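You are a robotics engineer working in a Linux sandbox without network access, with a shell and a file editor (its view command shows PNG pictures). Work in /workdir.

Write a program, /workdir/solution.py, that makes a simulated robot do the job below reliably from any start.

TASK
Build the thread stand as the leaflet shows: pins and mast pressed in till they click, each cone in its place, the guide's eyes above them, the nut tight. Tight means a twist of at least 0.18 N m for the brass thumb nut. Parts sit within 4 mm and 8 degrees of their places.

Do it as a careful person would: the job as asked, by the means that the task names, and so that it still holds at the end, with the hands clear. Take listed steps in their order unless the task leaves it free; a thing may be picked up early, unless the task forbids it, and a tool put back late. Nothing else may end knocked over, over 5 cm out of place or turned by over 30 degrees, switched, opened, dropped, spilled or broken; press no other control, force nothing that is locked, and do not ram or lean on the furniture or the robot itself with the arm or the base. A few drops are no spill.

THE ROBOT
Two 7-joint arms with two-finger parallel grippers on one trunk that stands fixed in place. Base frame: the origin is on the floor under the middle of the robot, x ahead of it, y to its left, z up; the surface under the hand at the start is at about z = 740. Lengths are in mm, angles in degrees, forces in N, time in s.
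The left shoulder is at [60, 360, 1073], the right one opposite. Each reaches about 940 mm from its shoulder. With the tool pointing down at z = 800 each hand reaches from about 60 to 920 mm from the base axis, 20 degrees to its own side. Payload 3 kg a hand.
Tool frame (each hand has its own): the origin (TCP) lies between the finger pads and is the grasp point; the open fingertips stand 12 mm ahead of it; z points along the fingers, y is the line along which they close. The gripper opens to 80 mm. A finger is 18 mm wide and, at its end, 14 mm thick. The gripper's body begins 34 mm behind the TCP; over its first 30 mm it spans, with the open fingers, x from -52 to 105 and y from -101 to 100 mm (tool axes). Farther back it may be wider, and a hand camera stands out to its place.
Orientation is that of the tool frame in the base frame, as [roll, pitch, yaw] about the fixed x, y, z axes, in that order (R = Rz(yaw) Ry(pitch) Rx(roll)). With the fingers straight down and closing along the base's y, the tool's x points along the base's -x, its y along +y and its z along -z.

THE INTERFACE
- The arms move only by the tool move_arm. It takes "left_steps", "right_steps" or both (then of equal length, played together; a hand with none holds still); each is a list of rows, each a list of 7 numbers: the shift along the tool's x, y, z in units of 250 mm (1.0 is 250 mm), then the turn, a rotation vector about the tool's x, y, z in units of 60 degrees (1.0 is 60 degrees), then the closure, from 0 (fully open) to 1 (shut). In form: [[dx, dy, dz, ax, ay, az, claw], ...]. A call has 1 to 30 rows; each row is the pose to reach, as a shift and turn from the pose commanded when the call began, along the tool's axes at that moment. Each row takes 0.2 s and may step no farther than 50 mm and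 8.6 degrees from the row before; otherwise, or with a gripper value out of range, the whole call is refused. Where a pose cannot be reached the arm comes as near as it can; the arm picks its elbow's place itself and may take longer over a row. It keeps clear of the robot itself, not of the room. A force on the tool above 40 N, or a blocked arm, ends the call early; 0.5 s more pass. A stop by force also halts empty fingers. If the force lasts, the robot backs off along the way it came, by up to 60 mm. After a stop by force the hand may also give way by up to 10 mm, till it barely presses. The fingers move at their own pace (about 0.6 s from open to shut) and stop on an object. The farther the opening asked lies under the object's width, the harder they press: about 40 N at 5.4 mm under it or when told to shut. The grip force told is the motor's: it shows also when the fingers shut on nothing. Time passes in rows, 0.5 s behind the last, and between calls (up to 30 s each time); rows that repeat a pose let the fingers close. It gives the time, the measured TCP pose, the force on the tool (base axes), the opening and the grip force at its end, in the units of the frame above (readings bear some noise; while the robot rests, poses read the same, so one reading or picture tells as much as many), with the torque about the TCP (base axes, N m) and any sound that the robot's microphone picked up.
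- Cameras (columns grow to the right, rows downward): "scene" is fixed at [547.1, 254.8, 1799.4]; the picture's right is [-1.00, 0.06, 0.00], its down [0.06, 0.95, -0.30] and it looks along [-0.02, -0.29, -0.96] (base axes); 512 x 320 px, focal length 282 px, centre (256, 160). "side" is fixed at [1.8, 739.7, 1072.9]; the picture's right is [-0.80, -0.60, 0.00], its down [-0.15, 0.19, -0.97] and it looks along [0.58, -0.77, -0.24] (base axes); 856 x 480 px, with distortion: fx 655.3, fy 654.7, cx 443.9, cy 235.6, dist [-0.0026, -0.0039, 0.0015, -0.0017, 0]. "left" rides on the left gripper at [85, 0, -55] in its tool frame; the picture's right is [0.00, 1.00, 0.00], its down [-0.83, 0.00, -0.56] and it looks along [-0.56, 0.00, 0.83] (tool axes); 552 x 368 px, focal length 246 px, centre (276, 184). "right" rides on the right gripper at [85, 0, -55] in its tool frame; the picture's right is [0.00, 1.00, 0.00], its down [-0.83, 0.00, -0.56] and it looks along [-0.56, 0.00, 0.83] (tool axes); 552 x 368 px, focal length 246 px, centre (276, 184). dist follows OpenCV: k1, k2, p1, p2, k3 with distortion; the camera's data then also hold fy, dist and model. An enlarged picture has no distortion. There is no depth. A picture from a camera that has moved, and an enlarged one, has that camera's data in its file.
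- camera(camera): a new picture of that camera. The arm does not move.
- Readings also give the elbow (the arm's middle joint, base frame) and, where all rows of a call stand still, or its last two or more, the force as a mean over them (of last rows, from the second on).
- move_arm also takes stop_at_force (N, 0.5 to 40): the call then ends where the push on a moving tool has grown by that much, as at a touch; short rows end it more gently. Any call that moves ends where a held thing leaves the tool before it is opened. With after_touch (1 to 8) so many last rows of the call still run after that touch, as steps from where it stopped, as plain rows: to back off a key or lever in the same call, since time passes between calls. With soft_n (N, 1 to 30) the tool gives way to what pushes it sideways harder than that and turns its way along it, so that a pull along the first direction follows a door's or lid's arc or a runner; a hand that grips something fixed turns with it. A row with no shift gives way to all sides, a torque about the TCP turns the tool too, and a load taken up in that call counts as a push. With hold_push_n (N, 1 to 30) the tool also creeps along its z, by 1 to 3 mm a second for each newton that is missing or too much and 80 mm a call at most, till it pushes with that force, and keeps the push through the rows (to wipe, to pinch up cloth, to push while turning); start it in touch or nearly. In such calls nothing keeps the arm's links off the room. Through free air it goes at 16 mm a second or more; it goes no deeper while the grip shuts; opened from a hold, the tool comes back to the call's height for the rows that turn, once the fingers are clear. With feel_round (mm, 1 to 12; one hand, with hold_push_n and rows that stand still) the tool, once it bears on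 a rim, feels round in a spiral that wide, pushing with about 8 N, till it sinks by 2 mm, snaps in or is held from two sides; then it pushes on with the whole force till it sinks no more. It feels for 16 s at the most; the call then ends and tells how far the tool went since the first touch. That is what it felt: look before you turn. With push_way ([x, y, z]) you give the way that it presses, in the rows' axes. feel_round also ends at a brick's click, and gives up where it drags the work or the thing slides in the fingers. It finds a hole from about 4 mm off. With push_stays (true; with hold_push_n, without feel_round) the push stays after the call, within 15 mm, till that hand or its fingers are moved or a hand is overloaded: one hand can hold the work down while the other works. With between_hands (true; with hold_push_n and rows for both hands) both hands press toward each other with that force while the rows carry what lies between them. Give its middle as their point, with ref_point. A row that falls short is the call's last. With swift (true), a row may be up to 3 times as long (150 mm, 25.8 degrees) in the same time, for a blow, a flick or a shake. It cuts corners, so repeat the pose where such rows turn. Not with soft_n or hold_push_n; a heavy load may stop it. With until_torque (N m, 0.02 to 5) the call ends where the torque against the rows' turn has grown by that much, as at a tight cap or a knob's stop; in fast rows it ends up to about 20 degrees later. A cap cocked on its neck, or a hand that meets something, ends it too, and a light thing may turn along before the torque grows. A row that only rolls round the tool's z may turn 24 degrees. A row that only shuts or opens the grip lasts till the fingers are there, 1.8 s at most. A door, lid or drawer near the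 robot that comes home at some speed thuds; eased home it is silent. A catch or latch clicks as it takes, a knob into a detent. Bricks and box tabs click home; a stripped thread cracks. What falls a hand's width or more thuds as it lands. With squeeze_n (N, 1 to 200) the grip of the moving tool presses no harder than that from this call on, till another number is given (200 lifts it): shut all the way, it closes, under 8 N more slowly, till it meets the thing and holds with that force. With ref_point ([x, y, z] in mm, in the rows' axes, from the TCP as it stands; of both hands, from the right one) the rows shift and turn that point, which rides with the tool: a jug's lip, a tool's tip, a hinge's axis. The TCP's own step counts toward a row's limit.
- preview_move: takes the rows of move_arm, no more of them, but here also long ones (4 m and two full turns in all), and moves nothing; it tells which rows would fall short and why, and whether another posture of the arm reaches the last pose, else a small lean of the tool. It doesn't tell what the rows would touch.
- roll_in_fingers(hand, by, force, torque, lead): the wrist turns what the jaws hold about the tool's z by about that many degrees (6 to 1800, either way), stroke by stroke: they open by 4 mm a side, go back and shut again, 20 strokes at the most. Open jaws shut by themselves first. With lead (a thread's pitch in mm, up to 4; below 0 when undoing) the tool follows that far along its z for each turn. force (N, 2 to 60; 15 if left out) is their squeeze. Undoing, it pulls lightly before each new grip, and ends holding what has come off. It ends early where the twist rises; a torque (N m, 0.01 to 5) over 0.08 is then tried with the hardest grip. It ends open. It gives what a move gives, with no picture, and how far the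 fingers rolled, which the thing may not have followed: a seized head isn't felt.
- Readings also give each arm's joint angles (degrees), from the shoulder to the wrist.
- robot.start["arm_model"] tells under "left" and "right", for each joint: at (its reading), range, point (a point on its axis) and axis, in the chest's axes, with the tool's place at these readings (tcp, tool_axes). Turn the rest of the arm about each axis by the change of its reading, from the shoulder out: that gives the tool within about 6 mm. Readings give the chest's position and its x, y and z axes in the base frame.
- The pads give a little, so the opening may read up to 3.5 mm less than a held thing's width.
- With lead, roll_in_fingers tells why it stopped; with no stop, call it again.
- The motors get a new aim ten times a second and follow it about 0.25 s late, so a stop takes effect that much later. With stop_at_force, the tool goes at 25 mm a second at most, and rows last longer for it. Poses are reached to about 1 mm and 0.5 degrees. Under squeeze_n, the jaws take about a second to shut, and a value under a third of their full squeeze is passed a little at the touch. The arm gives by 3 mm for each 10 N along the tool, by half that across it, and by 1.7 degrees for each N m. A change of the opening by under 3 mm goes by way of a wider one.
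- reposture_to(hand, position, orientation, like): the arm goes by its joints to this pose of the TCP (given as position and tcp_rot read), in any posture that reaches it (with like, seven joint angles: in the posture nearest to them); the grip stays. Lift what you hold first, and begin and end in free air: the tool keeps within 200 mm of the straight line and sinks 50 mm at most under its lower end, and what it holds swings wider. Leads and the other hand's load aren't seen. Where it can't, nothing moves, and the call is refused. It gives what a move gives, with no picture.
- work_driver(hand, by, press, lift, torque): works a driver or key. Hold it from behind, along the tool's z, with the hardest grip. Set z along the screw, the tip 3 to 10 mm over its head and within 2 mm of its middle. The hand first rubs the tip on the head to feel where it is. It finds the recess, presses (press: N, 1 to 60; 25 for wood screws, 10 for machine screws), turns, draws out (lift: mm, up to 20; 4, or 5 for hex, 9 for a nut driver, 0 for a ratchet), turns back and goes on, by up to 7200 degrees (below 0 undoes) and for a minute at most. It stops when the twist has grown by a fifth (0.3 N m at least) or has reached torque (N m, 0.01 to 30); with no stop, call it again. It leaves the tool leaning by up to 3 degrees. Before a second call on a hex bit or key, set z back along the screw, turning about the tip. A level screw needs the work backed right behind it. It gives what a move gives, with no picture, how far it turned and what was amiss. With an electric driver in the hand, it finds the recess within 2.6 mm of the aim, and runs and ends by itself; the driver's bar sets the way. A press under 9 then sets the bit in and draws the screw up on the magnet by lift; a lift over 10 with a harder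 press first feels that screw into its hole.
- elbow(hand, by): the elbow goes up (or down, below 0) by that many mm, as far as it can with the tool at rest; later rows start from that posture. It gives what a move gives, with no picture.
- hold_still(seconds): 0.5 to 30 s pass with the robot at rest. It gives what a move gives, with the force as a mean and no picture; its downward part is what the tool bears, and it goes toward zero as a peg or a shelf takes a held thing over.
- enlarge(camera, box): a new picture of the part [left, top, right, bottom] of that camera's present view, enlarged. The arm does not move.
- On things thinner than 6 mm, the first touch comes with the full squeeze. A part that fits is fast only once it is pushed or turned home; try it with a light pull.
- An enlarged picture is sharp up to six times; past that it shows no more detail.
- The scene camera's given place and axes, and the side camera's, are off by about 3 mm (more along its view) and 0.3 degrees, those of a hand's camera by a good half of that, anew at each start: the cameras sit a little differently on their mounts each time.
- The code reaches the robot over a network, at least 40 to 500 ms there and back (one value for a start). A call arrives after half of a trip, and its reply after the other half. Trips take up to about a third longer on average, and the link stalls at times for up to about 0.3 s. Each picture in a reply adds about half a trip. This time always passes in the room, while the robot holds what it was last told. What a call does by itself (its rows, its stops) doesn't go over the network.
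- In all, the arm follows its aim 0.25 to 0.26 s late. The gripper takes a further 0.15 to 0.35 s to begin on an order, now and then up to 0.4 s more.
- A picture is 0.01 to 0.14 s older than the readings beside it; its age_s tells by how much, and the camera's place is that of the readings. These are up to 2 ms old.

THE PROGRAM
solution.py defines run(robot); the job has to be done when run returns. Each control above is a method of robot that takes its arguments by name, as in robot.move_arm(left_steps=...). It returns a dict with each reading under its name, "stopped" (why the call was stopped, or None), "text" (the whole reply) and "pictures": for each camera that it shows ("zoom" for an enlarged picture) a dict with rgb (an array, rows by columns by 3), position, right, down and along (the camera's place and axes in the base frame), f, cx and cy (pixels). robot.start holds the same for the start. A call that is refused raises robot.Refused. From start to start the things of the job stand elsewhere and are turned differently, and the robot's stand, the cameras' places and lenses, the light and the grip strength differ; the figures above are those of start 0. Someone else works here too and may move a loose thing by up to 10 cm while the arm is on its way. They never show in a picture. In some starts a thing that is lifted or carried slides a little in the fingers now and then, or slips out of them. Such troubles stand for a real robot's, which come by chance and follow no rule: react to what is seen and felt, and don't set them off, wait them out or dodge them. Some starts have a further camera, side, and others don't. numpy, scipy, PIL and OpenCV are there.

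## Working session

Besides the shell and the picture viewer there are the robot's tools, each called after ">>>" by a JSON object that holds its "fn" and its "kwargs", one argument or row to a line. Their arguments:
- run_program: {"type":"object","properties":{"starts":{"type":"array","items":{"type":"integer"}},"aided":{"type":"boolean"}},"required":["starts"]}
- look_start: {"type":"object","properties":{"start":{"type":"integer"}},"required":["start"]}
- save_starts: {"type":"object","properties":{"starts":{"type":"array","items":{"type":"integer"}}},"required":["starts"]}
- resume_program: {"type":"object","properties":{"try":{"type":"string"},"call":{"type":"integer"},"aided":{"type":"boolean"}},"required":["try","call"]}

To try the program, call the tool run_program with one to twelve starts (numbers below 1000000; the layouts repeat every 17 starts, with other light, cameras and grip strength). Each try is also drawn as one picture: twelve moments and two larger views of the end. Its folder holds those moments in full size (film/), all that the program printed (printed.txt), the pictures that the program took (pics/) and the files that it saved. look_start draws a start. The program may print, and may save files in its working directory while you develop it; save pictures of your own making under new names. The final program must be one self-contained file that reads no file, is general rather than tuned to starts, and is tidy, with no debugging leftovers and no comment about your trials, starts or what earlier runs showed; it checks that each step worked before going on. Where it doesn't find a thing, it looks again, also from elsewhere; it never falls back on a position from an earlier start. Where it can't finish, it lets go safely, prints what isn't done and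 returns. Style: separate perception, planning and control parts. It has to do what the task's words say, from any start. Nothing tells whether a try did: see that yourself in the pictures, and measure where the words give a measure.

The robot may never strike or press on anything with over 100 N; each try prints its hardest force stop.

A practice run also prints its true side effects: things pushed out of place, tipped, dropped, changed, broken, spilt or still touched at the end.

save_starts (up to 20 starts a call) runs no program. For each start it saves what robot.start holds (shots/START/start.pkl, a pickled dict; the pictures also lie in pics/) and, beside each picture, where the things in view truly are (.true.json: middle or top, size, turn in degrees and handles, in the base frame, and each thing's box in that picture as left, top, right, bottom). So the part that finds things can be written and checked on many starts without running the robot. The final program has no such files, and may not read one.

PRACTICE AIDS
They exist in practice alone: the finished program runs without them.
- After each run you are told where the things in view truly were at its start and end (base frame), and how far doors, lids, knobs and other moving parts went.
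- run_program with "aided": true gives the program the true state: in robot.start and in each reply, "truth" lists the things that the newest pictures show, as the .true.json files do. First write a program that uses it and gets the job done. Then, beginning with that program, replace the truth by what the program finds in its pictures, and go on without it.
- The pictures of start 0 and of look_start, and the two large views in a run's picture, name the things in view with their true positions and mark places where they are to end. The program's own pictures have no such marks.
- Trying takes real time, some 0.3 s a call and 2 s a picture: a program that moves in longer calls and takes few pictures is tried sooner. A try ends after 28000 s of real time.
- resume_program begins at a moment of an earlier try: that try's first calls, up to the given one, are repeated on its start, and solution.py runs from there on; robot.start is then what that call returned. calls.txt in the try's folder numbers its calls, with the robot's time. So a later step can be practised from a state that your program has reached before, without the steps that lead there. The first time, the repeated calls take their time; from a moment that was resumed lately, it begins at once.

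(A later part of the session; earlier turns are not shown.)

```bash
cd /workdir; cat dev/t_scene.py; cat dev/inject.py; cat dev/debug.py; cat build.sh; ls data | tr '\n' ' '
```

```text
exec(open('/workdir/dev/lib.py').read())
import resource
from types import SimpleNamespace as NS
cv2.setNumThreads(1)
def report(sc,truth):
    out=[]
    for name in STOCK:
        kind=KINDS[name]; tr=[o for o in truth if NAME.get(name,'#') in o['name']]; o_=[]
        for f in sc.all(name):
            c=f.middle; o=min(tr,key=lambda o:norm(c-o['centre'])) if tr else None
            if o is None: o_.append(f'{f.rating:.2f}'+(f' h{heading(f.T[:3,0]):.0f}' if name=='leaflet' else ''))
            else:
                e=norm(c-o['centre']); te=abs(angle_between(f.T[:3,2],Z)-o['tilt'])
                if kind.symmetry==360: te=abs(wrap(heading(f.T[:3,0])-o['yaw']))
                if name=='mast' and f.T[1,2]>0: te=180
                o_.append(f'{f.rating:.2f}'+(f' E{e:.0f}' if e>2 else '')+(f' T{te:.0f}' if te>3 else ''))
        out.append(name[:4]+' '+','.join(o_)+(' MISSING' if len(sc.all(name))<STOCK[name] else ''))
    return ' | '.join(out)
if __name__=='__main__':
  for s in map(int,sys.argv[1:]):
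    V,floor,truth,d=survey(s); sc=Scene(floor.mat); t0=time.time(); del d
    Finder(NS(scene=sc)).take_stock(V,LIKELY,fallen=False); t1=time.time(); m=resource.getrusage(0).ru_maxrss//1024
    sc.find_clutter(V)
    print(s,len(V),f'{t1-t0:.0f}+{time.time()-t1:.0f}s {m}/{resource.getrusage(0).ru_maxrss//1024}MB',report(sc,truth),len(sc.clutter),flush=True)


# ---- practice only: let go of parts on the way, to exercise the recovery ----
_rng = np.random.default_rng(int(os.getcwd().split('start')[-1].split('_')[0] or 0)); _dropped = set()
_chosen = {t for g in leaflet_steps() for t in ([s.title for s in _rng.permutation(g)][:2 if g[0].kind == 'pin' else 1]) if len(g) > 1 or _rng.random() < .8}
_cruise = Hand.cruise
def _cruise2(self, route):
    job = _S['job']; title = _S.get('title')
    if not (self.load and isinstance(job.handling, Fitting) and title in _chosen - _dropped): return _cruise(self, route)
    _dropped.add(title); P = np.array([T[:3, 3] for T in route.poses]); n = len(P)
    s = np.cumsum(np.r_[0, np.linalg.norm(np.diff(P, axis=0), axis=1)]); k = int(np.searchsorted(s, _rng.uniform(0, min(s[-1], 330)))) + 1
    stop = _cruise(self, Route(route.clearance, route.poses[:k], route.postures[:k]))
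    L('DROP', title, k, n, self.load.thing.middle); name = self.load.thing.kind.name
    self.load, self.asked_opening = None, min(self.opening + 7, 80)
    self.play(line(self.T, route.poses[min(k, n - 1)], 10)); job.PATIENCE += 1
    raise Slipped(f"(practice) let go of the {name}")
Hand.cruise = _cruise2
_adv3 = Job.advance
def _advance3(self, step, failed):
    _S['title'] = step.title; return _adv3(self, step, failed)
Job.advance = _advance3
_build = Job.build
def _build2(self):
    groups = self.groups
    for group in groups:
        done = {s.title for g in groups for s in g if s.thing} | {''}
        part = [s for s in group if s.host in done]; self.PATIENCE = 5 - len(part)
        class Only(list):
            def __iter__(me): return iter([part]) if sys._getframe(1).f_code.co_name == 'build' else list.__iter__(me)
        self.groups = Only(groups)
        try: _build(self)
        except Trouble as t:
            print('SKIPPING:', t)
            if self.handling and self.handling.hand.load: self.free(self.handling)
        self.groups = groups
Job.build = _build2


# ---- development hooks ----
import pickle, time, traceback, os, sys
cv2.setNumThreads(1)
_log = open('log.txt', 'w'); _S = dict(calls=0, n=0, job=None, cpu=time.process_time())
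def L(*a):
    _log.write(' '.join(str(np.round(x, 2) if isinstance(x, (np.ndarray, float)) else x) for x in a) + '\n'); _log.flush()
_print = print
def print(*a):
    L('PRINT', *a)
    if not str(a[0]).endswith(': done'): _print(*a)
_call = Body.call
def _traced(self, control, **k):
    r = _call(self, control, **k); _S['calls'] += 1
    if control == 'enlarge': _S['truth'] = (_S.get('truth', []) + [r.get('truth') or []])[-15:]
    if control != 'enlarge':
        h = 'left' if 'left_steps' in k or k.get('hand') == 'left' else 'right'
        opts = {a: b for a, b in k.items() if 'steps' not in a and a not in ('push_way', 'like', 'position', 'orientation', 'hand')}
        extra = [l for l in r['text'].split('\n') if not l.startswith(('left_', 'right_', 'chest', 'time', 'truth', 'left joints', 'right joints', 'stopped', 'stops so far'))]
        L(f"  c{_S['calls']} t{r['time']:.0f}", h[0], control[:4], len(k.get(h + '_steps', [])), opts or '', r[h + '_position'], 'F', r[h + '_force'], 'op', r[h + '_opening'], f"g{r[h + '_finger_force']:.0f}", 'ey', round(r[h + '_elbow'][1]), r['stopped'] or '', ' | '.join(extra)[:200])
    return r
Body.call = _traced
def _draw(im, view, shape, T):
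    e = EdgeSearch(shape, T, view, 6, T[:3, 3])
    if e.count:
        for u, w in zip(view.project(e.points), e.support(max(1.2, .5 * view.scale(T[:3, 3])))):
            cv2.circle(im, (int((u[0] - .5) * 16), int((u[1] - .5) * 16)), 14, (0, 255, 255) if w > 0.35 else (255, 0, 0), -1, cv2.LINE_AA, 4)
def _truth(kind, T, back=1):
    key = {'base': 'stand base', 'red cone': 'red', 'yellow cone': 'yellow', 'blue cone': 'blue'}.get(kind.name, kind.name)
    c = apply(T, kind.shape.middle); t = [o for o in sum(_S.get('truth', [])[-back:], []) if key in o['name']]
    if not t: return ''
    o = min(t, key=lambda o: norm(c - o['centre'])); return f"ERR {np.round(c - o['centre'], 1)} tilt {o['tilt']}"
_measure = measure
def measure(estimates, views, scene):
    out = _measure(estimates, views, scene); _S['n'] += 1; who = sys._getframe(1).f_code.co_name[-4:]
    tag = f"f{_S['n']:03d}"; os.makedirs('fits', exist_ok=True); rows = []
    for e0, e in zip(estimates, out):
        kind = e.thing.kind; d = difference(e.T, e0.T, kind.shape); sd = np.sqrt(np.diag(np.linalg.inv(e.belief)))[:3]
        L(tag, who, kind.name, f'r {e.rating:.2f} seen {e.seen:.2f} at', e.T[:3, 3], 'd', d[:3], np.degrees(d[3:]).round(1), 'sd', sd.round(1), f'tilt {angle_between(e.T[:3, 2], Z):.1f}', _truth(kind, e.T))
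    ims = []
    for v in views:
        im = (255 * (v.rgb / 255.) ** .7).astype(np.uint8)
        for e in out: _draw(im, v.behind(scene.blockers(but=[e.thing])), e.thing.shape, e.T)
        ims.append(im[::-1, ::-1])
    cv2.imwrite(f'fits/{tag}_{who}_{out[0].thing.kind.name.replace(" ", "")}.jpg', np.hstack(ims)[..., ::-1])
    pickle.dump(dict(things=[(t.kind.name, t.T) for t in scene.things], est=[(scene.things.index(e.thing), e.T, e.belief, e.others) for e in estimates], out=[e.T for e in out],
                     mat=scene.floor.mat, views=[_pack(v) for v in views]), open(f'fits/{tag}.pkl', 'wb'))
    return out
def _shape_name(s):
    return next((k.name for k in KINDS.values() if k.shape is s), 'palm' if s is PALM else 2 * abs(s.solids[0].high[1]) if hasattr(s.solids[0], 'high') else None)
def _pack(v):
    return dict(png=cv2.imencode('.png', v.rgb)[1], camera=v.camera, told=v.told, f=v.f, centre=v.centre, level=v.level, doubt=v.doubt, blockers=[(T, _shape_name(s)) for T, s in v.blockers])
_plan = plan_step
def plan_step(*a):
    t0 = time.process_time(); p = _plan(*a)
    L('PLAN', None if p is None else f"{p.thing.kind.name} {p.thing.middle.round()} {'seat' if p.seat else 'push' if p.goal is None else 'detour'} {p.hand.name} cost {p.cost:.2f} pitch {p.grasp.pitch} h {p.grasp.T[2,3]:.0f} op {p.opening:.0f} slide {p.slide} out {p.way_out.round()} pick y {heading((p.part@p.grasp.T)[:3,1]):.0f}", '' if p is None or p.goal is None else f"place z {(p.goal@p.grasp.T)[:3,2].round(2)}", f'{time.process_time()-t0:.0f}s')
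    return p
_stock = Finder.take_stock
def _stock2(self, views, *a, **k):
    t0 = time.process_time(); L('STOCK', len(views), a, [n for n in STOCK if self.lack(n) > 0]); old = list(self.scene.things); _stock(self, views, *a, **k); _S['n'] += 1
    pickle.dump(dict(views=[_pack(v) for v in views], mat=self.scene.floor.mat, args=a, truth=list({(o['name'], *np.round(o['centre'], -1)): o for o in sum(_S.get('truth', [])[-len(views):], [])}.values()), known=[(t.kind.name, t.T) for t in old]), open(f"stock{_S['n']:03d}.pkl", 'wb'))
    for t in self.scene.things:
        if t not in old: L('FOUND', t.kind.name, f'{t.rating:.2f}', t.middle, f'tilt {angle_between(t.T[:3, 2], Z):.0f} head {heading(t.T[:3, 0]):.1f}', _truth(t.kind, t.T, len(views)), f'{time.process_time() - t0:.0f}s')
Finder.take_stock = _stock2
_adv = Job.advance
def _advance(self, step, failed):
    sc = self.scene
    L('STEP', step.title, 'call', _S['calls'], 'cpu', round(time.process_time() - _S['cpu']))
    pickle.dump(dict(calls=_S['calls'], mat=sc.floor.mat, clutter=sc.clutter, things=[(t.kind.name, t.T, t.rating, t.built_in) for t in sc.things],
                     done={s.title: sc.things.index(s.thing) for g in self.groups for s in g if s.thing},
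                     hands=[(vars(h.calibration), h.asked_opening) for h in self.crew.hands], time=self.crew.body.readings['time'], arms=[vars(h.arm) for h in self.crew.hands]), open(f"state{_S['calls']:04d}.pkl", 'wb'))
    return _adv(self, step, failed)
Job.advance = _advance
_init = Job.__init__
def _init2(self, robot):
    _init(self, robot); _S['job'] = self
    if robot.start['time'] > 1:
        s = pickle.load(open(RESUME, 'rb'))
        for h, a in zip(self.crew.hands, s.get('arms', [])): h.arm.__dict__.update(a)
Job.__init__ = _init2
_begin = Finder.begin
def _begin2(self):
    job = _S['job']
    if job.crew.body.readings['time'] < 1: return _begin(self)
    s = pickle.load(open(RESUME, 'rb')); _S['calls'] = s['calls']; job.crew.set_scene(s['mat']); sc = job.scene; sc.clutter = s['clutter']
    sc.things = [Thing(KINDS[n], T, r, b) for n, T, r, b in s['things']]
    for g in job.groups:
        for st in g:
            if st.title in s['done']: st.thing = sc.things[s['done'][st.title]]
    sc.move_base(sc.base.T)
    for h, (c, o) in zip(job.crew.hands, s['hands']): h.calibration, h.asked_opening = Calibration(**c), o
    if 'AFTER' in globals(): AFTER(job)
Finder.begin = _begin2
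_run = run
def run(robot):
    try: _run(robot)
    except Exception: L(traceback.format_exc()); _print(traceback.format_exc()[-600:])
    L('END cpu', round(time.process_time() - _S['cpu']))
#!/bin/bash
# usage: build.sh [extra files appended]  -> solution.py
cd /workdir
cat src/*.py "$@" > solution.py
python3 -c "import ast;ast.parse(open('solution.py').read())" && wc -l solution.py
cal.pkl scene0.pkl scene1.pkl scene10.pkl scene11.pkl scene12.pkl scene13.pkl scene14.pkl scene15.pkl scene16.pkl scene2.pkl scene3.pkl scene4.pkl scene5.pkl scene6.pkl scene7.pkl scene8.pkl scene9.pkl survey0.pkl survey1.pkl survey10.pkl survey11.pkl survey12.pkl survey13.pkl survey14.pkl survey15.pkl survey16.pkl survey2.pkl survey3.pkl survey4.pkl survey5.pkl survey6.pkl survey7.pkl survey8.pkl survey9.pkl 
```

```bash
cd /workdir; export OMP_NUM_THREADS=1 OPENBLAS_NUM_THREADS=1; ./build.sh; (python3 dev/t_scene.py 7 8 9 11 12 13 14 15 16 > /tmp/s1 2>&1 &) ; (python3 dev/t_scene.py 0 1 2 3 4 5 6 10 > /tmp/s2 2>&1 &); cat src/35_search.py src/40_scene.py
```

```text
2622 solution.py


# ======================================================================================
# Perception: the search for a part anywhere on the table
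# ======================================================================================

SURE, LIKELY = 0.45, 0.3        # ratings of a fit


class Floor:
    """The table's top, with the mat and the base's plate on it: layers with a pose, half sizes, a corner radius and a top."""

    def __init__(self, mat):
        self.mat = mat
        self.layers = [(inverse(mat), MAT_SIZE / 2, 3.0, mat[2, 3])]

    def set_plate(self, base):
        self.layers[1:] = [(inverse(base), np.array([125, 62.5]), 14.0, base[2, 3] + PLATE_TOP)]

    def height(self, points, margin=0.0):
        height = np.full(np.shape(points)[:-1], TABLE_HEIGHT)
        for back, half, corner, top in self.layers:
            x, y = (np.maximum(np.abs(points @ back[k, :3] + back[k, 3]) - half[k] - margin + corner, 0) for k in (0, 1))
            height[x * x + y * y < corner ** 2] = top
        return height

    def depth(self, shape, T):
        """How deep the shape lies in the floor; below 0 if it hangs over it."""
        points = apply(T, shape.points)
        return (self.height(points, -2.5) - points[:, 2]).max()

    def resting(self, shape, T):
        return raised(T, self.depth(shape, T))

    def places(self, step, near=None, radius=0.0):
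        """Points all over the floor, or round a place."""
        grid = apply(self.mat, np.stack(np.meshgrid(np.arange(-240, 400, step), np.arange(-620, 620, step), 0), -1).reshape(-1, 3))
        if near is not None:
            grid = grid[np.linalg.norm(grid[:, :2] - near[:2], axis=1) < radius]
        grid[:, 2] = self.height(grid)
        return grid


def attitudes(kind, tilt):
    """The ways in which a part may lie at that tilt, as poses with its lowest point at 0 and its core above the origin."""
    period = 360 if tilt % 180 else kind.symmetry
    lever = kind.shape.radius * (1 if kind.symmetry else np.sin(np.radians(tilt)))
    count = max(1, int(period * max(lever, 15) / (400 * kind.grain)))
    rolls = range(0, 360, 45) if tilt and kind.symmetry == 360 else [0]
    poses = [turn(Z, yaw) @ turn(Y, tilt) @ turn(Z, roll) for yaw in np.arange(count) * period / count for roll in rolls]
    return [shift(*-apply(T, kind.shape.core[0])[:2], -apply(T, kind.shape.points)[:, 2].min()) @ T for T in poses]


def tint_share(kind, T, places, views):
    """For the part at T shifted to each place, the share of it that has its colour in the pictures."""
    hits, counts = np.zeros((2, len(places)))
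    for view in views:
        rows, columns, inside = view.pixels(places, apply(T, kind.shape.core))
        hits += (view.tints[kind.tint][rows, columns] & inside).sum(1)
        counts += inside.sum(1)
    return hits / (counts + 3)


def edge_share(shape, grain, T, places, views):
    """For the shape at T shifted to each of these close places, the share of its edges that lie near edges of the pictures."""
    middle, shares = places.mean(0), [np.zeros(len(places))] * 2
    for view in views:
        if not view.frames(middle + apply(T, shape.core), -50).any():
            continue
        points, ways = shape.edges(apply(inverse(T), view.eye - middle))
        every = max(1, len(points) // 60)
        points, ways = apply(T, points[::every]), ways[::every] @ T[:3, :3].T
        along = view.project(middle + points + 0.1 * ways) - view.project(middle + points)
        layers = np.round(np.arctan2(along[:, 1], along[:, 0]) * 8 / np.pi).astype(int) % 8
        rows, columns, inside = view.pixels(places, points)
        shares.append((view.nearness(grain)[rows, columns, layers] * inside).sum(1) / np.maximum(inside.sum(1), 0.7 * len(points) + 1))
    return np.sort(shares, 0)[-2:].T @ [0.35, 0.65]


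def guesses(kind, tilt, places, views, count):
    """The poses, far enough apart, at which the part at that tilt fits the pictures best."""
    poses, found = attitudes(kind, tilt), []
    places = places[_promising(kind, apply(poses[0], kind.shape.core[:1]), places, views)]
    for T in poses:
        tinted = places[tint_share(kind, T, places, views) > 0.5]
        tiles = np.floor(tinted[:, :2] / (100 * kind.grain)) @ [1, 1000]
        for tile in np.unique(tiles):
            some = tinted[tiles == tile]
            shares = edge_share(kind.shape, kind.grain, T, some, views)
            if kind.shape is PIN:
                shares -= np.max([edge_share(past, kind.grain, T, some, views) for past in PAST_PIN], 0)
            found += [(shares[i], shift(*some[i]) @ T) for i in np.argsort(-shares)[:12]]
    chosen = []
    for _, T in sorted(found, key=lambda f: -f[0])[:1500]:
        if len(chosen) < count and not any(alike(kind, T, other) for other in chosen):
            chosen.append(T)
    return chosen


def _promising(kind, core, places, views):
    """Whether the part's colour, and edges close by, show at each place in most pictures."""
    votes = np.zeros(len(places))
    for view in views:
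        rows, columns, inside = view.pixels(places, core)
        size = int(2 * min(kind.shape.radius, 60)) | 1
        busy = cv2.blur(view.nearness(1).max(-1), (size, size)) > 25
        tinted = cv2.dilate(view.tints[kind.tint].astype(np.uint8), np.ones((11, 11))) > 0
        votes += (inside * np.where((busy & tinted)[rows, columns], 1.0, -0.9))[:, 0]
    return votes > 0


def alike(kind, A, B):
    axis = 0 if kind.symmetry == 360 else 2
    return (norm(apply(A, kind.shape.middle) - apply(B, kind.shape.middle)) < 10 * kind.grain
            and angle_between(A[:3, axis], B[:3, axis]) < 1500 * kind.grain / (kind.shape.radius + 25))


def rating(kind, fit, views):
    """How sure it is that the pictures show the part at the fit's pose, from 0 to 1."""
    core = apply(fit.T, kind.shape.core)
    tints = np.concatenate([v.has(kind.tint, core)[v.shows(core)] for v in views])
    tinted = kind.shiny or min(1.0, tints.sum() / (0.7 * len(tints) + 1))
    return fit.score * tinted * min(1.0, 0.6 + 0.3 * fit.seen * len(views))


def best_fit(kind, poses, views, reach, belief):
    """The best of the fits that begin at these poses."""
    fits = [fit_edges(kind.shape, T, views, reach, belief) for T in poses]
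    for fit in fits:
        fit.rating = rating(kind, fit, views)
    return max(fits, key=lambda fit: fit.rating)


def end_for_end(shape, T):
    return T @ shift(0, 0, 2 * shape.middle[2]) @ turn(Y, 180)


def pin_ends(T, views):
    """A lying pin's pose, slid and turned end for end as its ends show, and how plainly they do, from 0 to 1.

    Along its axis the look changes at the foot, where the matt tip begins, and at the tip.
    """
    zs, changes, counts = np.arange(-30, 131), np.zeros(155), np.zeros(155)
    for view in views:
        strip = apply(T, zs[:, None] * Z)[:, None] + np.linspace(-3, 3, 7)[:, None] * unit(np.cross(T[:3, 2], T[:3, 3] - view.eye))
        tones, shown = ndimage.uniform_filter1d(sample(view.tone, view.project(strip)), 3, axis=0), view.shows(strip).all(1)
        changes += (shown[6:] & shown[:-6]) * np.linalg.norm(tones[6:] - tones[:-6], axis=(1, 2))
        counts += shown[6:] & shown[:-6]
    options = []
    for A, way in ((T, 1), (end_for_end(PIN, T), -1)):
        steps = (changes / np.maximum(counts, 1))[::way]
        for slide in range(-15, 16):
            foot, neck, tip = steps[27 + slide + np.array([0, 92, 100])]
            shaft = np.median(steps[37 + slide:110 + slide])
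            options.append((foot + neck + tip, A @ shift(0, 0, slide), min(foot, max(neck, tip)) / (shaft + 0.5)))
    _, T, plainness = max(options, key=lambda option: option[0])
    return T, float(np.clip((plainness - 1) / 1.5, 0, 1))


def with_ends(kind, fit, views):
    """The fit, with the ends of a pin or the mast in their places; they count little among its edges."""
    if kind.shape is PIN:
        fit.T, plainness = pin_ends(fit.T, views)
        fit.rating = (fit.rating + 0.1) * plainness
    elif kind.shape is MAST and fit.rating > LIKELY:
        poses = [T @ shift(0, 0, along) for T in (fit.T, end_for_end(MAST, fit.T)) for along in range(-32, 33, 8)]
        return best_fit(kind, poses, views, 5, prior([5, 5, 0.5], [0.3, 0.3, 2]))
    return fit


def search(kind, tilt, floor, places, views, count):
    """Fits of the part, at about that tilt, to the places that look most like it."""
    fits, reach = [], 5 * kind.grain
    for T in guesses(kind, tilt, places, views, count):
        showing = [v for v in views if v.shows(apply(T, kind.shape.core), -10).any()]
        if not showing:
            continue
        if kind.is_level(T):
            fit = best_fit(kind, [T], showing, reach, prior([reach, reach, 0.3], [0.2, 0.2, 8]))
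        else:
            fit = best_fit(kind, [T], showing, reach, prior(reach, 10))
            if floor.depth(kind.shape, fit.T) > -5:
                fit = best_fit(kind, [floor.resting(kind.shape, fit.T)], showing, 3, prior([5, 5, 1], 8))
        fits.append(with_ends(kind, fit, showing))
        fits[-1].rating -= 0.0 if kind.is_level(T) else 0.03 if tilt in kind.tilts else 0.08
    return fits


def find_leaflet(floor, views):
    """The pose behind the mat at which the leaflet's print suits the pictures best, or None."""
    places = floor.places(5.0)
    places = places[places[:, 0] > floor.mat[0, 3] + MAT_SIZE[0] / 2 + 5]
    views = [v for v in views if v.shows(places).any()]
    inks = [1 - np.clip(grey / np.percentile(grey, 85), 0, 1) for grey in (cv2.GaussianBlur(v.rgb.mean(-1), (0, 0), 2.5) for v in views)]

    def darkness(points):
        shown = [v.pixels(places, points) for v in views]
        counts = sum(inside for _, _, inside in shown)
        means = sum(ink[rows, columns] * inside for ink, (rows, columns, inside) in zip(inks, shown)) / np.maximum(counts, 1)
        return means.sum(1) / np.maximum((counts > 0).sum(1), 0.8 * len(points))

    turns = [turn(Z, yaw - 90) for yaw in range(-30, 31, 2)]
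    contrasts = np.array([darkness(apply(T, LEAFLET_INK)) - darkness(apply(T, LEAFLET_PAPER)) for T in turns])
    yaw, place = np.unravel_index(contrasts.argmax(), contrasts.shape)
    if contrasts.max() < 0.4:
        return None
    return fit_edges(LEAFLET, shift(*places[place]) @ turns[yaw], views, 4, prior([4, 4, 0.2], [0.1, 0.1, 1])).T


# ======================================================================================
# Perception: what is known of the table
# ======================================================================================


@dataclass(eq=False)
class Thing:
    kind: Kind
    T: np.ndarray
    rating: float = 1.0
    built_in: bool = False
    detours: int = 0            # how often it has been set down elsewhere
    hard_to_see: bool = False   # whether it was once missed where it lay

    @property
    def shape(self):
        return self.kind.shape

    @property
    def middle(self):
        return apply(self.T, self.shape.middle)


class Scene:
    def __init__(self, mat):
        self.floor = Floor(mat)
        self.things = []
        self.clutter = np.zeros((0, 3))

    @property
    def base(self):
        return self.all("base")[0]

    def loose(self, name):
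        return [thing for thing in self.all(name) if not thing.built_in]

    def all(self, name):
        return [thing for thing in self.things if thing.kind.name == name]

    def blockers(self, but=()):
        return [(thing.T, thing.shape) for thing in self.things if thing not in but]

    def taken(self, points, depth=0.0):
        """Whether the points lie inside a known thing."""
        inside = np.zeros(len(points), bool)
        for thing in self.things:
            close = np.linalg.norm(points - thing.middle, axis=1) < thing.shape.radius - min(depth, 0)
            inside[close] |= thing.shape.distance(apply(inverse(thing.T), points[close])) < -depth
        return inside

    def can_hold(self, kind, T):
        """Whether a part could be there: not in the floor or in a known thing, and not in the air."""
        depth = self.floor.depth(kind.shape, T)
        borne = depth > -5 or self.taken(apply(T, kind.shape.points), -5).any()
        return (borne and depth < 5 or kind.symmetry) and self.taken(apply(T, kind.shape.core), -1).mean() < 0.2

    def without(self, things):
        scene = copy.copy(self)
        scene.things = [thing for thing in self.things if thing not in things]
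        return scene

    def move_base(self, T):
        """Sets the base's pose, and with it that of all that is built in."""
        change = T @ inverse(self.base.T)
        for thing in self.things:
            if thing.built_in:
                thing.T = change @ thing.T
        self.floor.set_plate(T)

    def confirms(self, thing, views, needs_proof=False):
        """Whether the views bear the thing's pose out or, if it needs no proof, can't tell."""
        views = [view.behind(self.blockers(but=[thing])) for view in views]
        views = [view for view in views if view.shows(apply(thing.T, thing.shape.core)).mean() > (0.5 if needs_proof else 0.9)]
        if not views:
            return not needs_proof
        fit = best_fit(thing.kind, [thing.T], views, 3, resting_estimate(thing, 2.0).belief)
        if fit.rating > SURE and not thing.built_in:
            thing.T, thing.rating = fit.T, fit.rating
        return fit.rating > (SURE if needs_proof else 0.8 * LIKELY)

    def find(self, kind, views, places, count, least, fallen):
        """Adds up to count things of that kind, rated over least, that lie at these places and are no known thing; gives them.

        After a fall a thing may lean in more ways, and lie on others.
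        """
        views = [view.behind(self.blockers()) for view in views]
        places = places[np.any([view.shows(places + 25 * Z, -30) for view in views], 0)] if views else places[:0]
        lifts = [CRADLE_HEIGHT, 0] if kind.shape is MAST else [0, CRADLE_HEIGHT, 2 * CRADLE_HEIGHT] if fallen and kind.falls else [0]
        found, fits = [], []
        for lift in lifts:
            if sum(fit.rating > SURE for fit in fits) < count:
                free = places[~self.taken(places + (5 + lift) * Z)] + lift * Z
                fits += [fit for tilt in kind.tilts + kind.falls * fallen for fit in search(kind, tilt, self.floor, free, views, 5 + count)
                         if self.can_hold(kind, fit.T)]
        for fit in sorted(fits, key=lambda fit: -fit.rating):
            if len(found) < count and fit.rating > least and self.can_hold(kind, fit.T):
                found.append(Thing(kind, fit.T, fit.rating))
                self.things.append(found[-1])
        return found

    def find_in_block(self, views):
        """Adds the pins that stand in the block's holes."""
        for block, hole in itertools.product(self.all("block"), BLOCK_HOLES):
            pin = Thing(KINDS["pin"], block.T @ shift(*hole))
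            if not self.taken(pin.middle[None], -2).any() and self.confirms(pin, views, needs_proof=True):
                self.things.append(pin)

    def find_base(self, views):
        """Looks for the base, with what is built in, round its last place."""
        floor = Floor(self.floor.mat)
        fits = search(KINDS["base"], 0, floor, floor.places(12.0, self.base.middle, 140), views, 8)
        fit = max(fits, key=lambda fit: fit.rating, default=None)
        if fit and fit.rating > LIKELY:
            self.move_base(fit.T)

    def find_clutter(self, views):
        """Fills, as heaps, the room above the table that shows bright colours in every view and is no known thing."""
        places = self.floor.places(8.0)
        points = np.vstack([places + height * Z for height in np.arange(4, 110, 8)])
        votes = np.zeros((2, len(points)))
        for view in views:
            index = np.flatnonzero(view.shows(points))
            bright = cv2.morphologyEx(view.tints["bright"].astype(np.uint8), cv2.MORPH_CLOSE, np.ones((21, 21))) > 0
            known = np.zeros(bright.shape, np.uint8)
            for thing in self.things:
                if thing.kind.name != "leaflet":
                    cv2.fillConvexPoly(known, cv2.convexHull(view.project(apply(thing.T, thing.shape.points)).clip(-2000, 2000).astype(np.int32)), 1)
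            unknown = cv2.morphologyEx((bright & (cv2.dilate(known, np.ones((9, 9))) == 0)).astype(np.uint8), cv2.MORPH_OPEN, np.ones((25, 25)))
            votes[0, index] += view.read(unknown, points[index])
            votes[1, index] += ~view.read(bright | (known > 0), points[index])
        full = (votes[0] > 0) & (votes[1] == 0) & ~self.taken(points, -8)
        bare = ~full.reshape(-1, len(places))[:3].any(0)
        from_rim = cKDTree(places[bare, :2]).query(points[:, :2])[0]
        self.clutter = points[full & (from_rim > 1) & (points[:, 2] < TABLE_HEIGHT + 35 + 1.5 * from_rim)]
```

```bash
cd /workdir; cat src/60_grasps.py
```

```text
# ======================================================================================
# Planning: how to take a part from where it lies to where it belongs
# ======================================================================================

SPARE = 14.0        # how much wider than a part the fingers open
HOVER = 55.0        # how far above a grasp the hand stops to look
EASY = 3.5          # the cost of a plan that needs no second thought


@dataclass(eq=False)
class Grasp:
    T: np.ndarray       # the tool's pose in the part's frame
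    cost: float
    width: float = 0.0
    pitch: float = 0.0


@dataclass(eq=False)
class Seat:
    """Where a part is to end, relative to the base."""
    T: np.ndarray
    depth: float = 0.0          # how far the part goes down from its first touch
    slide: float = 0.0          # how far it may slide down by itself
    host: Thing = None          # what it goes into or onto
    axial: bool = False         # whether the fingers have to point along the part's axis


@dataclass(eq=False)
class Plan:
    thing: Thing
    hand: object
    grasp: Grasp
    opening: float
    part: np.ndarray            # the part's pose, turned round its axis to suit the grasp
    way_out: np.ndarray         # a shift that frees the part before it is lifted
    goal: np.ndarray = None     # its pose at the end, turned likewise; None if it is only pushed along its way out
    seat: Seat = None           # None if it is only set down elsewhere
    slide: float = 0.0
    cost: float = 0.0


def _axial(height, pitch, back=0.0, cost=0.0, aside=0.0):
    return Grasp(shift(aside, 0, height) @ DOWN @ turn(Y, pitch) @ shift(0, 0, -back), cost + back / 30, pitch=pitch)


def _tip_drop(pitch):
    """How far the lowest corner of a finger lies under the TCP."""
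    return FINGERTIP * np.cos(np.radians(pitch)) + 9 * abs(np.sin(np.radians(pitch)))


@cache
def grasps(kind):
    """The grasps that suit a kind of part, the best first."""
    both = lambda *pitches: [sign * p for p in pitches for sign in (1, -1)]
    if kind.shape is PIN:
        options = [_axial(82, 0)] + [_axial(h, p, b, 0.2 + abs(h - 80) / 50) for h in (82, 70, 55, 35, 12)
                                     for p, b in zip(both(90, 80, 70), (9.6, 9.6, 11, 11, 12, 12))]
    elif kind.shape is DISC:
        options = [_axial(_tip_drop(p) + low, p, 0, c + low / 5, 3 * (p > 30)) for low in (1, 2.5) for p, c in ((40, 0), (46, 0.1), (0, 0), (20, 0.1))]
    elif kind.shape is INSERT:
        options = [_axial(h, p, b, abs(p) / 200 + abs(h - 25) / 50) for h in (20, 25, 30) for p in [0] + both(20, 35, 50, 65, 80, 95) for b in (0, 4)]
        options += [_axial(h, p, 4, 0.8) for h in (12, 18) for p in both(115, 135, 180)]
    elif kind.shape is CONE:
        options = [_axial(h, p, b, abs(p) / 200) for h in (50, 58, 66, 74, 82) for p in [0] + both(20, 35, 50, 65, 80, 96) for b in (0, 5)]
        options += [_axial(h, p, b, 0.6) for h in (22, 36, 50) for p in both(96, 112, 128) for b in (3, 8)]
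    elif kind.shape is MAST:
        options = [_axial(h, p, b, abs(abs(p) - 90) / 200 + abs(h - 170) / 200) for h in (95, 140, 170, 205) for p in both(50, 70, 90) + [110] for b in (3.5, 7.5)]
    elif kind.shape is GUIDE:
        options = [_axial(_tip_drop(p) + 1, p, 0, abs(p) / 60) for p in [0] + both(20, 35)]
        spots = [(0, -40, -90, 0), (0, -40, 90, 0.15), (0, -20, 90, 0.5)] + [(x, -64, yaw, 1.2) for x in (-40, 40) for yaw in (0, 180)]
        options = [Grasp(shift(x, y) @ turn(Z, yaw) @ g.T, g.cost + extra) for g in options for x, y, yaw, extra in spots]
    else:
        options = [_axial(15.5, 0), _axial(17.5, 0, cost=0.2)]
        options += [Grasp(g.T @ shift(x), g.cost + abs(x) / 20, pitch=g.pitch) for x in both(6) + [0]
                    for g in (_axial(9.5, p, b, 0.2) for p in both(25, 43, 62, 90, 133, 152) for b in (6.5, 10.3))]
    for grasp in options:
        x, y, z = apply(inverse(grasp.T), kind.shape.surface(2.0)).T
        grasp.width = 2 * np.abs(y[(np.abs(x) < 9) & (z > -5) & (z < FINGERTIP)]).max(initial=0)
    clear = lambda g: PALM.distance(apply(inverse(g.T), kind.shape.points)).min() > 4
    return sorted((g for g in options if g.width and clear(g)), key=lambda g: g.cost)


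def spins(kind):
    return [turn(Z, angle) for angle in np.arange(0, 360, kind.symmetry or 15)]


def upright_spin(thing):
    """The thing's pose; a round one is turned so that its x lies in the upright plane through its axis."""
    T = thing.T
    if thing.kind.symmetry or abs(T[2, 2]) > 0.9995:
        return T
    y = unit(np.cross(Z, T[:3, 2]))
    return pose(np.c_[np.cross(y, T[:3, 2]), y, T[:3, 2]], T[:3, 3])


def settled(thing, floor):
    """The pose that a thing takes when it is let go on the floor."""
    T = upright_spin(thing)
    tilt = angle_between(T[:3, 2], Z)
    change = 0 if thing.kind.symmetry else min((rest - tilt for rest in thing.kind.rests), key=abs)
    return floor.resting(thing.shape, T @ shift(*thing.shape.middle) @ turn(Y, change) @ shift(*-thing.shape.middle))


def ways_out(thing, room):
    """Shifts after which the thing can be lifted straight up, the shortest first."""
    def clearance(way):
        return room.to_things(thing.shape, [shift(*way) @ raised(thing.T, h) for h in (0, 6, 12, 20, 30, 45, 60)]).min()

    wanted = min(room.to_things(thing.shape, [thing.T])[0] - 1.5, 2)
    if clearance(np.zeros(3)) >= wanted:
        return [np.zeros(3)]
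    ways = [apply(turn(Z, angle), [length, 0, 2]) for length in (20, 35, 55) for angle in range(0, 360, 45)]
    passable = lambda way: room.to_things(thing.shape, [shift(*way * s) @ thing.T for s in (0.3, 0.6)]).min() >= min(wanted, 0)
    return [way for way in ways if clearance(way) >= 3 and passable(way)][:4] or [np.zeros(3)]


def crowding(clearance):
    return np.where(clearance < 2, np.inf, 1.2 * np.exp((2 - clearance) / 6))


def reach_costs(hand, poses, room):
    poses = np.asarray(poses)
    postures, strains = hand.arm.solve(poses)
    lean = np.degrees(np.arccos(np.clip(-poses[:, 2, 2], -1, 1)))
    to_other = hand.side * (poses[:, 1, 3] - 150 * poses[:, 1, 2] - parking(-hand.side, room.floor)[1, 3])
    costs = (strains + lean / 250 + np.abs(postures[:, 6] - hand.arm.rest[6]) / 700 + np.maximum(400 - to_other, 0) / 200
             + crowding(room.to_arm(hand.arm, postures) / 2))
    return np.where((strains > 1) | (to_other < 240), np.inf, costs)


def _cheapest(hand, poses, room, extra_cost, limit):
    """Cost, index and details of the best of the tool poses; extra_cost gives the rest of a pose's cost and the details."""
    best = (limit, None, None)
    if len(poses):
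        costs = reach_costs(hand, poses, room)
        for i in np.argsort(costs):
            if costs[i] >= best[0]:
                break
            extra, details = extra_cost(i)
            if costs[i] + extra < best[0]:
                best = (costs[i] + extra, i, details)
    return best


def _off_floor(room, poses, opening):
    poses = np.asarray(poses)
    free = room.to_floor(fingers(round(opening)), poses) > 0.5
    free[free] = room.to_floor(PALM, poses[free]) > 5
    return free


def plan_transfer(hands, scene, thing, goals, seat, failed, spare):
    """The cheapest way to take the thing to one of the goals, or None. Plans like the failed ones cost more."""
    host = seat.host if seat and seat.host.kind.name != "base" else None
    pick_room, place_room = Room.of(scene, but=[thing]), Room.of(scene, but=[thing, host])
    itself = Room(scene.floor, [apply(thing.T, thing.shape.points)])
    its_host = Room(scene.floor, [apply(host.T, host.shape.surface(2.0))] if host else [])
    exits = ways_out(thing, pick_room)
    sunk = np.clip(scene.floor.depth(thing.shape, thing.T), 0, 1.5)
    parts = np.array([raised(upright_spin(thing), sunk) @ spin for spin in spins(thing.kind)])
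    all_ends = np.array([goal @ spin for goal in goals for spin in spins(thing.kind)])
    slide = seat.slide if seat else 0
    levels = np.array([0, 6, 12, 18, 24, 34, 46, 60, 80, 105])
    levels = levels[levels <= (seat.depth if seat else 0) + 46]
    best = None
    for grasp in grasps(thing.kind):
        if seat and (seat.axial and grasp.pitch or abs(grasp.pitch) > 110):
            continue
        opening = min(grasp.width + spare, FULL_OPENING)
        lever = apply(grasp.T, [0, 0, 3]) - thing.shape.middle
        cost = grasp.cost + norm((thing.T[:3, :3] @ lever)[:2]) / 60 * (thing.shape is CONE)
        picks = parts[_off_floor(pick_room, parts @ grasp.T, opening)]
        picks = picks[pick_room.to_things(fingers(round(opening)), picks @ grasp.T) > 2]
        if not len(picks):
            continue
        ends = all_ends[_off_floor(place_room, shift(0, 0, slide) @ all_ends @ grasp.T, opening)]

        @cache
        def pick_cost(i):
            path = [raised(picks[i] @ grasp.T, h) for h in (0, 10, 22, 36, HOVER)]
            if itself.to_hand(path, opening).min() < 1.5:
                return np.inf, None
            clear = pick_room.to_hand(path, opening).min()
            outs = [pick_room.to_hand([shift(*way) @ T for T in path], grasp.width).min() if way.any() else FAR for way in exits]
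            return crowding(min(clear, max(outs))), exits[int(np.argmax(outs))]

        @cache
        def place_cost(i):
            path = [raised(ends[i] @ grasp.T, h) for h in levels]
            clear = np.where(_off_floor(place_room, path, opening) & (its_host.to_things(PALM, path) > 3), place_room.to_hand(path, opening), 0)
            costs = crowding(np.minimum.accumulate(clear[::-1])[::-1]) + np.where(levels <= slide, levels / 40, np.inf)
            return costs.min(), levels[costs.argmin()]

        for hand in hands if len(ends) else ():
            own = cost + sum(plan.hand is hand and abs(plan.grasp.pitch - grasp.pitch) < 12 for plan in failed)
            limit = (best.cost if best else 8.0) - own
            first, pick, way_out = _cheapest(hand, picks @ grasp.T, pick_room, pick_cost, limit)
            if pick is not None:
                second, place, drop = _cheapest(hand, ends @ grasp.T, place_room, place_cost, limit - first)
                if place is not None:
                    best = Plan(thing, hand, grasp, opening, picks[pick], way_out, ends[place], seat, drop, own + first + second)
    return best


def free_spots(scene, thing, tilt, count=3):
    """Poses on the mat, with much room round them and not far from the thing. Lying, it points about toward the robot."""
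    shape, floor = thing.shape, scene.floor
    places = floor.places(25.0)
    places = places[floor.height(places, -45) == floor.mat[2, 3]]
    room = np.minimum(cKDTree(Room.of(scene, but=[thing]).points[:, :2]).query(places[:, :2])[0], 125)
    merit = room - np.linalg.norm(places - thing.middle, axis=1) / 12
    chosen = []
    for i in np.argsort(-merit):
        if len(chosen) < count and all(norm(places[i] - other) > 70 for other in chosen):
            chosen.append(places[i])
    yaws = (0, 90, 180, 270) if shape is GUIDE else range(0, 360, 45) if shape is NUT and tilt else (135, 180, 225) if tilt else (0,)
    poses = [floor.resting(shape, shift(*place) @ turn(Z, yaw) @ turn(Y, tilt) @ shift(*-shape.middle)) for place in chosen for yaw in yaws]
    return [T for T, clear in zip(poses, Room.of(scene, but=[thing]).to_things(shape, poses)) if clear > 15]


def plan_detour(hands, scene, thing, failed, spare):
    """A way to leave the thing where it can be taken better, or None. The nut may be let go leaning; it rights itself."""
    for tilt, lean in itertools.product(thing.kind.rests, (0, 15) if thing.shape is NUT else (0,)):
        spots = thing.detours < 3 and free_spots(scene, thing, tilt + lean)
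        plan = spots and plan_transfer(hands, scene, thing, spots, None, failed, spare)
        if plan:
            return plan
    return None


def plan_move(hands, scene, thing, seat, failed):
    """The move that takes the thing to the seat, or a detour that makes this easier, or None."""
    goals = [scene.base.T @ seat.T]
    for spare in (SPARE, SPARE / 2):
        direct = plan_transfer(hands, scene, thing, goals, seat, failed, spare)
        if direct and (direct.cost < EASY or thing.detours > 1 or thing.shape in (PIN, MAST)):
            return direct
        detour = plan_detour(hands, scene, thing, failed, spare)
        if detour and not direct and abs(detour.goal[2, 2] - thing.T[2, 2]) < 0.15:
            detour = plan_transfer(hands, scene.without([thing]), Thing(thing.kind, detour.goal), goals, seat, (), SPARE) and detour
        if direct or detour:
            return detour if detour and (not direct or detour.cost + 1.5 < direct.cost) else direct
    return None


def push_ways(scene, thing, room):
    """Level shifts of the thing that are free, those first that are short and leave room for the fingers and the palm."""
    shape, floor, points = thing.shape, scene.floor, apply(thing.T, thing.shape.core)
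    space = lambda way: sum(np.minimum(room.tree.query(points + way + up * Z)[0], most).mean() / most for up, most in ((0, 40), (60, 110)))
    ways = [apply(turn(Z, heading(thing.T[:3, 2]) + angle), [length, 0, 0]) for angle in range(0, 360, 15) for length in (25, 50, 80, 120)]
    wanted = min(room.to_things(shape, [thing.T])[0], 2) - 2
    for way in sorted(ways, key=lambda way: norm(way) / 500 - space(way)):
        poses = [shift(*way * share) @ thing.T for share in np.linspace(0.1, 1, 10)]
        stays_up = floor.height(thing.middle + way, -15) >= min(floor.height(thing.middle), floor.mat[2, 3])
        if stays_up and room.to_things(shape, poses).min() >= wanted and max(floor.depth(shape, T) for T in poses) < 5:
            yield way


def plan_shove(hands, thing, way, room):
    """How the shut fingers can push the thing that way, or None."""
    itself = Room(room.floor, [apply(thing.T, thing.shape.surface(2.0))])
    middle = shift(*thing.middle[:2], room.floor.height(thing.middle, -2) + 1.5) @ turn(Z, heading(way))
    for pitch, aside, yaw in itertools.product((0, -28), (0, 5, -5, 9, -9), (0, 90, 180, 270)):
        tool = turn(Z, yaw) @ _axial(_tip_drop(pitch), pitch).T
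        track = [middle @ shift(along, aside) @ tool for along in np.arange(-thing.shape.radius - 35, 0, 2)]
        touching = itself.to_things(fingers(0), track) < 1
        start = track[max(touching.argmax() - 3, 0)]
        path = [raised(start, h) for h in (HOVER, 36, 22, 10)] + [shift(*way * share) @ start for share in np.linspace(0, 1.1, 12)]
        if touching.any() and _off_floor(room, path, 0).all() and min(room.to_hand(path, 0).min(), itself.to_hand(path[:4], 0).min()) > 2:
            costs = [reach_costs(hand, [start, path[-1]], room).max() for hand in hands]
            if min(costs) < 2:
                return Plan(thing, hands[int(np.argmin(costs))], Grasp(inverse(thing.T) @ start, 0), 0.0, thing.T, way + 6 * unit(way))
    return None


def shoves(hands, scene, thing, failed):
    room = Room.of(scene, but=[thing])
    tried = lambda way: any(plan.goal is None and angle_between(plan.way_out, way) < 20 for plan in failed)
    return filter(None, (plan_shove(hands, thing, way, room) for way in push_ways(scene, thing, room) if not tried(way)))


def plan_push(hands, scene, thing, seat, failed):
    """A push after which the thing can be taken, or None."""
    pushed = lambda plan: Thing(thing.kind, scene.floor.resting(thing.shape, shift(*plan.way_out) @ thing.T))
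    plans = itertools.islice(shoves(hands, scene, thing, failed), 6)
    return next((plan for plan in plans if plan_move(hands, scene.without([thing]), pushed(plan), seat, ())), None)


def plan_clearing(hands, scene, thing, seat, failed, planner):
    """A move that takes away a loose part which keeps the planner from finding a way, or None."""
    places = [*apply(thing.T, thing.shape.core), apply(scene.base.T, seat.T[:3, 3])]
    distance = lambda other: min(norm(other.middle - place) for place in places)
    loose = [other for other in scene.things if other.kind.rests and not other.built_in and other is not thing]
    near = sorted((other for other in loose if distance(other) < 250), key=distance)
    if near and planner(hands, scene.without(near), thing, seat, failed):
        for count, other in enumerate(near, 1):
            plan = planner(hands, scene.without(near[:count]), thing, seat, failed) and plan_detour(hands, scene, other, failed, SPARE)
            if plan:
                return plan
    return None


def plan_step(hands, scene, things, seat, failed):
    """The next move toward getting one of the things to the seat, or None."""
    planners = (plan_move, partial(plan_clearing, planner=plan_move), plan_push, partial(plan_clearing, planner=plan_push))
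    plans = filter(None, (planner(hands, scene, thing, seat, failed) for planner in planners for thing in things))
    return next(itertools.chain(plans, shoves(hands, scene, things[0], failed)), None)
```

```bash
cd /workdir; sleep 420; cat /tmp/s1 /tmp/s2; cat dev/lib.py; ls shots | tr '\n' ' '
```

```text
7 12 75+1s 229/229MB leaf 1.00 h-89 | base 0.62 | bloc 0.69 | red  0.72 | yell 0.74 | blue 0.64 | mast 0.64 | guid 0.69 | disc 0.83,0.82,0.81 | inse 0.73,0.66,0.50 | nut 0.76 | pin 0.70,0.72,0.68 4821
8 12 95+0s 274/274MB leaf 1.00 h-89 | base 0.67 | bloc 0.80 | red  0.73 | yell 0.71 | blue 0.70 | mast 0.68 E2 | guid 0.68 | disc 0.76,0.75,0.47 E8 T16 | inse 0.74,0.73,0.63 | nut 0.70 | pin 0.75,0.65 MISSING 4782
9 12 53+0s 281/281MB leaf  MISSING | base 0.68 | bloc 0.79 | red  0.33 E11 | yell 0.66 | blue 0.63 | mast 0.66 | guid 0.73 | disc 0.86,0.76,0.58 | inse 0.57 E2 T3,0.48,0.37 E389 T103 | nut 0.74 | pin 0.73,0.79,0.73 3063
11 12 64+0s 281/281MB leaf 1.00 h-87 | base 0.69 | bloc 0.83 | red  0.79 | yell 0.72 | blue 0.72 | mast 0.68 | guid 0.78 | disc 0.84,0.78,0.72 | inse 0.76,0.74,0.73 | nut 0.70 | pin 0.69,0.46,0.47 4436
12 12 96+0s 284/284MB leaf 1.00 h-90 | base 0.71 | bloc 0.84 | red  0.77 | yell 0.74 | blue 0.69 | mast 0.68 | guid 0.79 | disc 0.87,0.59 E7 T14,0.58 T3 | inse 0.68,0.67,0.60 | nut 0.74 | pin 0.49,0.51 MISSING 4372
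0 12 66+1s 229/229MB leaf 1.00 h-85 | base 0.62 | bloc 0.70 | red  0.66 | yell 0.60 | blue 0.68 | mast 0.59 | guid 0.68 | disc 0.81,0.74,0.71 | inse 0.67,0.66,0.50 | nut 0.54 | pin 0.70,0.72,0.68 4811
1 12 68+0s 273/273MB leaf 1.00 h-87 | base 0.67 | bloc 0.73 | red  0.54 | yell 0.71 | blue 0.72 | mast 0.71 | guid 0.76 | disc 0.84,0.64,0.53 E5 T10 | inse 0.70,0.68,0.54 | nut 0.68 | pin 0.76,0.70,0.50 4909
2 12 58+0s 277/277MB leaf 1.00 h-87 | base 0.64 E2 | bloc 0.79 | red  0.70 | yell 0.60 E3 | blue 0.54 | mast 0.59 | guid 0.72 | disc 0.79,0.76,0.65 | inse 0.71,0.63,0.59 | nut 0.74 T7 | pin 0.69,0.72,0.64 4914
3 12 100+0s 284/284MB leaf 1.00 h-92 | base 0.67 | bloc 0.70 | red  0.70 | yell 0.69 | blue 0.68 | mast 0.70 | guid 0.78 | disc 0.87,0.84,0.63 | inse 0.79,0.77,0.72 | nut 0.72 | pin 0.75 MISSING 4606
4 12 102+0s 287/287MB leaf 1.00 h-91 | base 0.65 | bloc 0.79 | red  0.71 | yell 0.67 | blue 0.65 | mast 0.61 | guid 0.72 | disc 0.80,0.68,0.52 T4 | inse 0.57,0.55,0.52 | nut 0.61 | pin 0.67 MISSING 4452
import glob,pickle,json,sys,os,time
for _f in sorted(glob.glob('/workdir/src/*.py')):
    exec(compile(open(_f).read(),_f,'exec'))
def load(n): return pickle.load(open(n if n.endswith('.pkl') else n+'.pkl','rb'))
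def draw(view,items,s=2,gamma=0.7):
    im=cv2.resize((255*(view.rgb/255.)**gamma).astype(np.uint8),None,fx=s,fy=s,interpolation=cv2.INTER_CUBIC)
    for shape,T in items:
        e=EdgeSearch(shape,T,view,3,T[:3,3])
        if not e.count: continue
        for u,w in zip(view.project(e.points),e.support(max(1.2,.5*view.scale(T[:3,3])))):
            cv2.circle(im,(int((u[0]*s-.5)*16),int((u[1]*s-.5)*16)),14,(0,255,255) if w>0.35 else (255,0,0),-1,cv2.LINE_AA,4)
    return im
def show(ims,cols=2,out='/workdir/pics/t.png'):
    h=max(i.shape[0] for i in ims); w=max(i.shape[1] for i in ims)
    W=np.zeros((h*((len(ims)+cols-1)//cols),w*cols,3),np.uint8)
    for k,i in enumerate(ims): W[(k//cols)*h:(k//cols)*h+i.shape[0],(k%cols)*w:(k%cols)*w+i.shape[1]]=i
    cv2.imwrite(out,W[...,::-1])
np.set_printoptions(precision=2,suppress=True,linewidth=170)
CAL=load('/workdir/data/cal') if os.path.exists('/workdir/data/cal.pkl') else {}
@cache
def ccal(s,hand):
    V=[View(v['pic']) for v in load(f'/workdir/data/survey{s}')['views'] if v['hand']==hand]
    return Calibration(CAL[s][hand],shift(0,0,749-CAL[s][hand+'mat'][2,3]),np.median(np.concatenate([v.rgb[v.tints['green'],1] for v in V])))
def cview(p,hand,s): return View(p,ccal(s,hand))
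def close(name,s=7):
    p=load(glob.glob(f'/workdir/runs/01[0-4]_start7/{name}.pkl')[0]); v=cview(p,p['hand'],s); v.p=p; return v
def truth_of(v,name): return [(o['centre'],o['yaw'],o['tilt']) for o in v.p['state'].get('truth',[]) if name in o['name']]
def survey(s):
    d=load(f'/workdir/data/survey{s}'); V=[cview(v['pic'],v['hand'],s) for v in d['views']]
    T={}
    for src in [d['start']['truth']]+[v['truth'] for v in d['views']]:
        for o in src or []:
            if not any(o['name']==p['name'] and norm(np.array(o['centre'])-p['centre'])<12 for p in T.values()): T[len(T)]=o
    st=load(f'/workdir/shots/{s}/start')
    m0=find_mat([View(st['pictures'][k]) for k in ('scene','left','right')])
    mat=fit_edges(MAT,m0,V,25,prior([30,30,.1],[.01,.01,4]),finest=2.5).T
    return V,Floor(mat),list(T.values()),d
NAME={'base':'stand base','pin':'pin','disc':'disc','insert':'insert','red cone':'red','yellow cone':'yellow','blue cone':'blue','mast':'mast','guide':'guide','nut':'nut'}
def unpack(p):
    v=View(dict(rgb=cv2.imdecode(p['png'],1),right=X,down=Y,along=Z,position=[0,0,0],f=p['f'],cx=p['centre'][0],cy=p['centre'][1]))
    v.camera,v.told,v.level=p['camera'],p['told'],p['level']
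    v.blockers=[(T,KINDS[n].shape if n in KINDS else PALM if n=='palm' else fingers(round(n))) for T,n in p['blockers']]
    return v
0 1 10 11 12 13 14 15 16 17 18 19 2 20 21 22 23 24 25 26 27 28 29 3 30 31 32 33 34 4 43 5 6 60 7 8 9 
```

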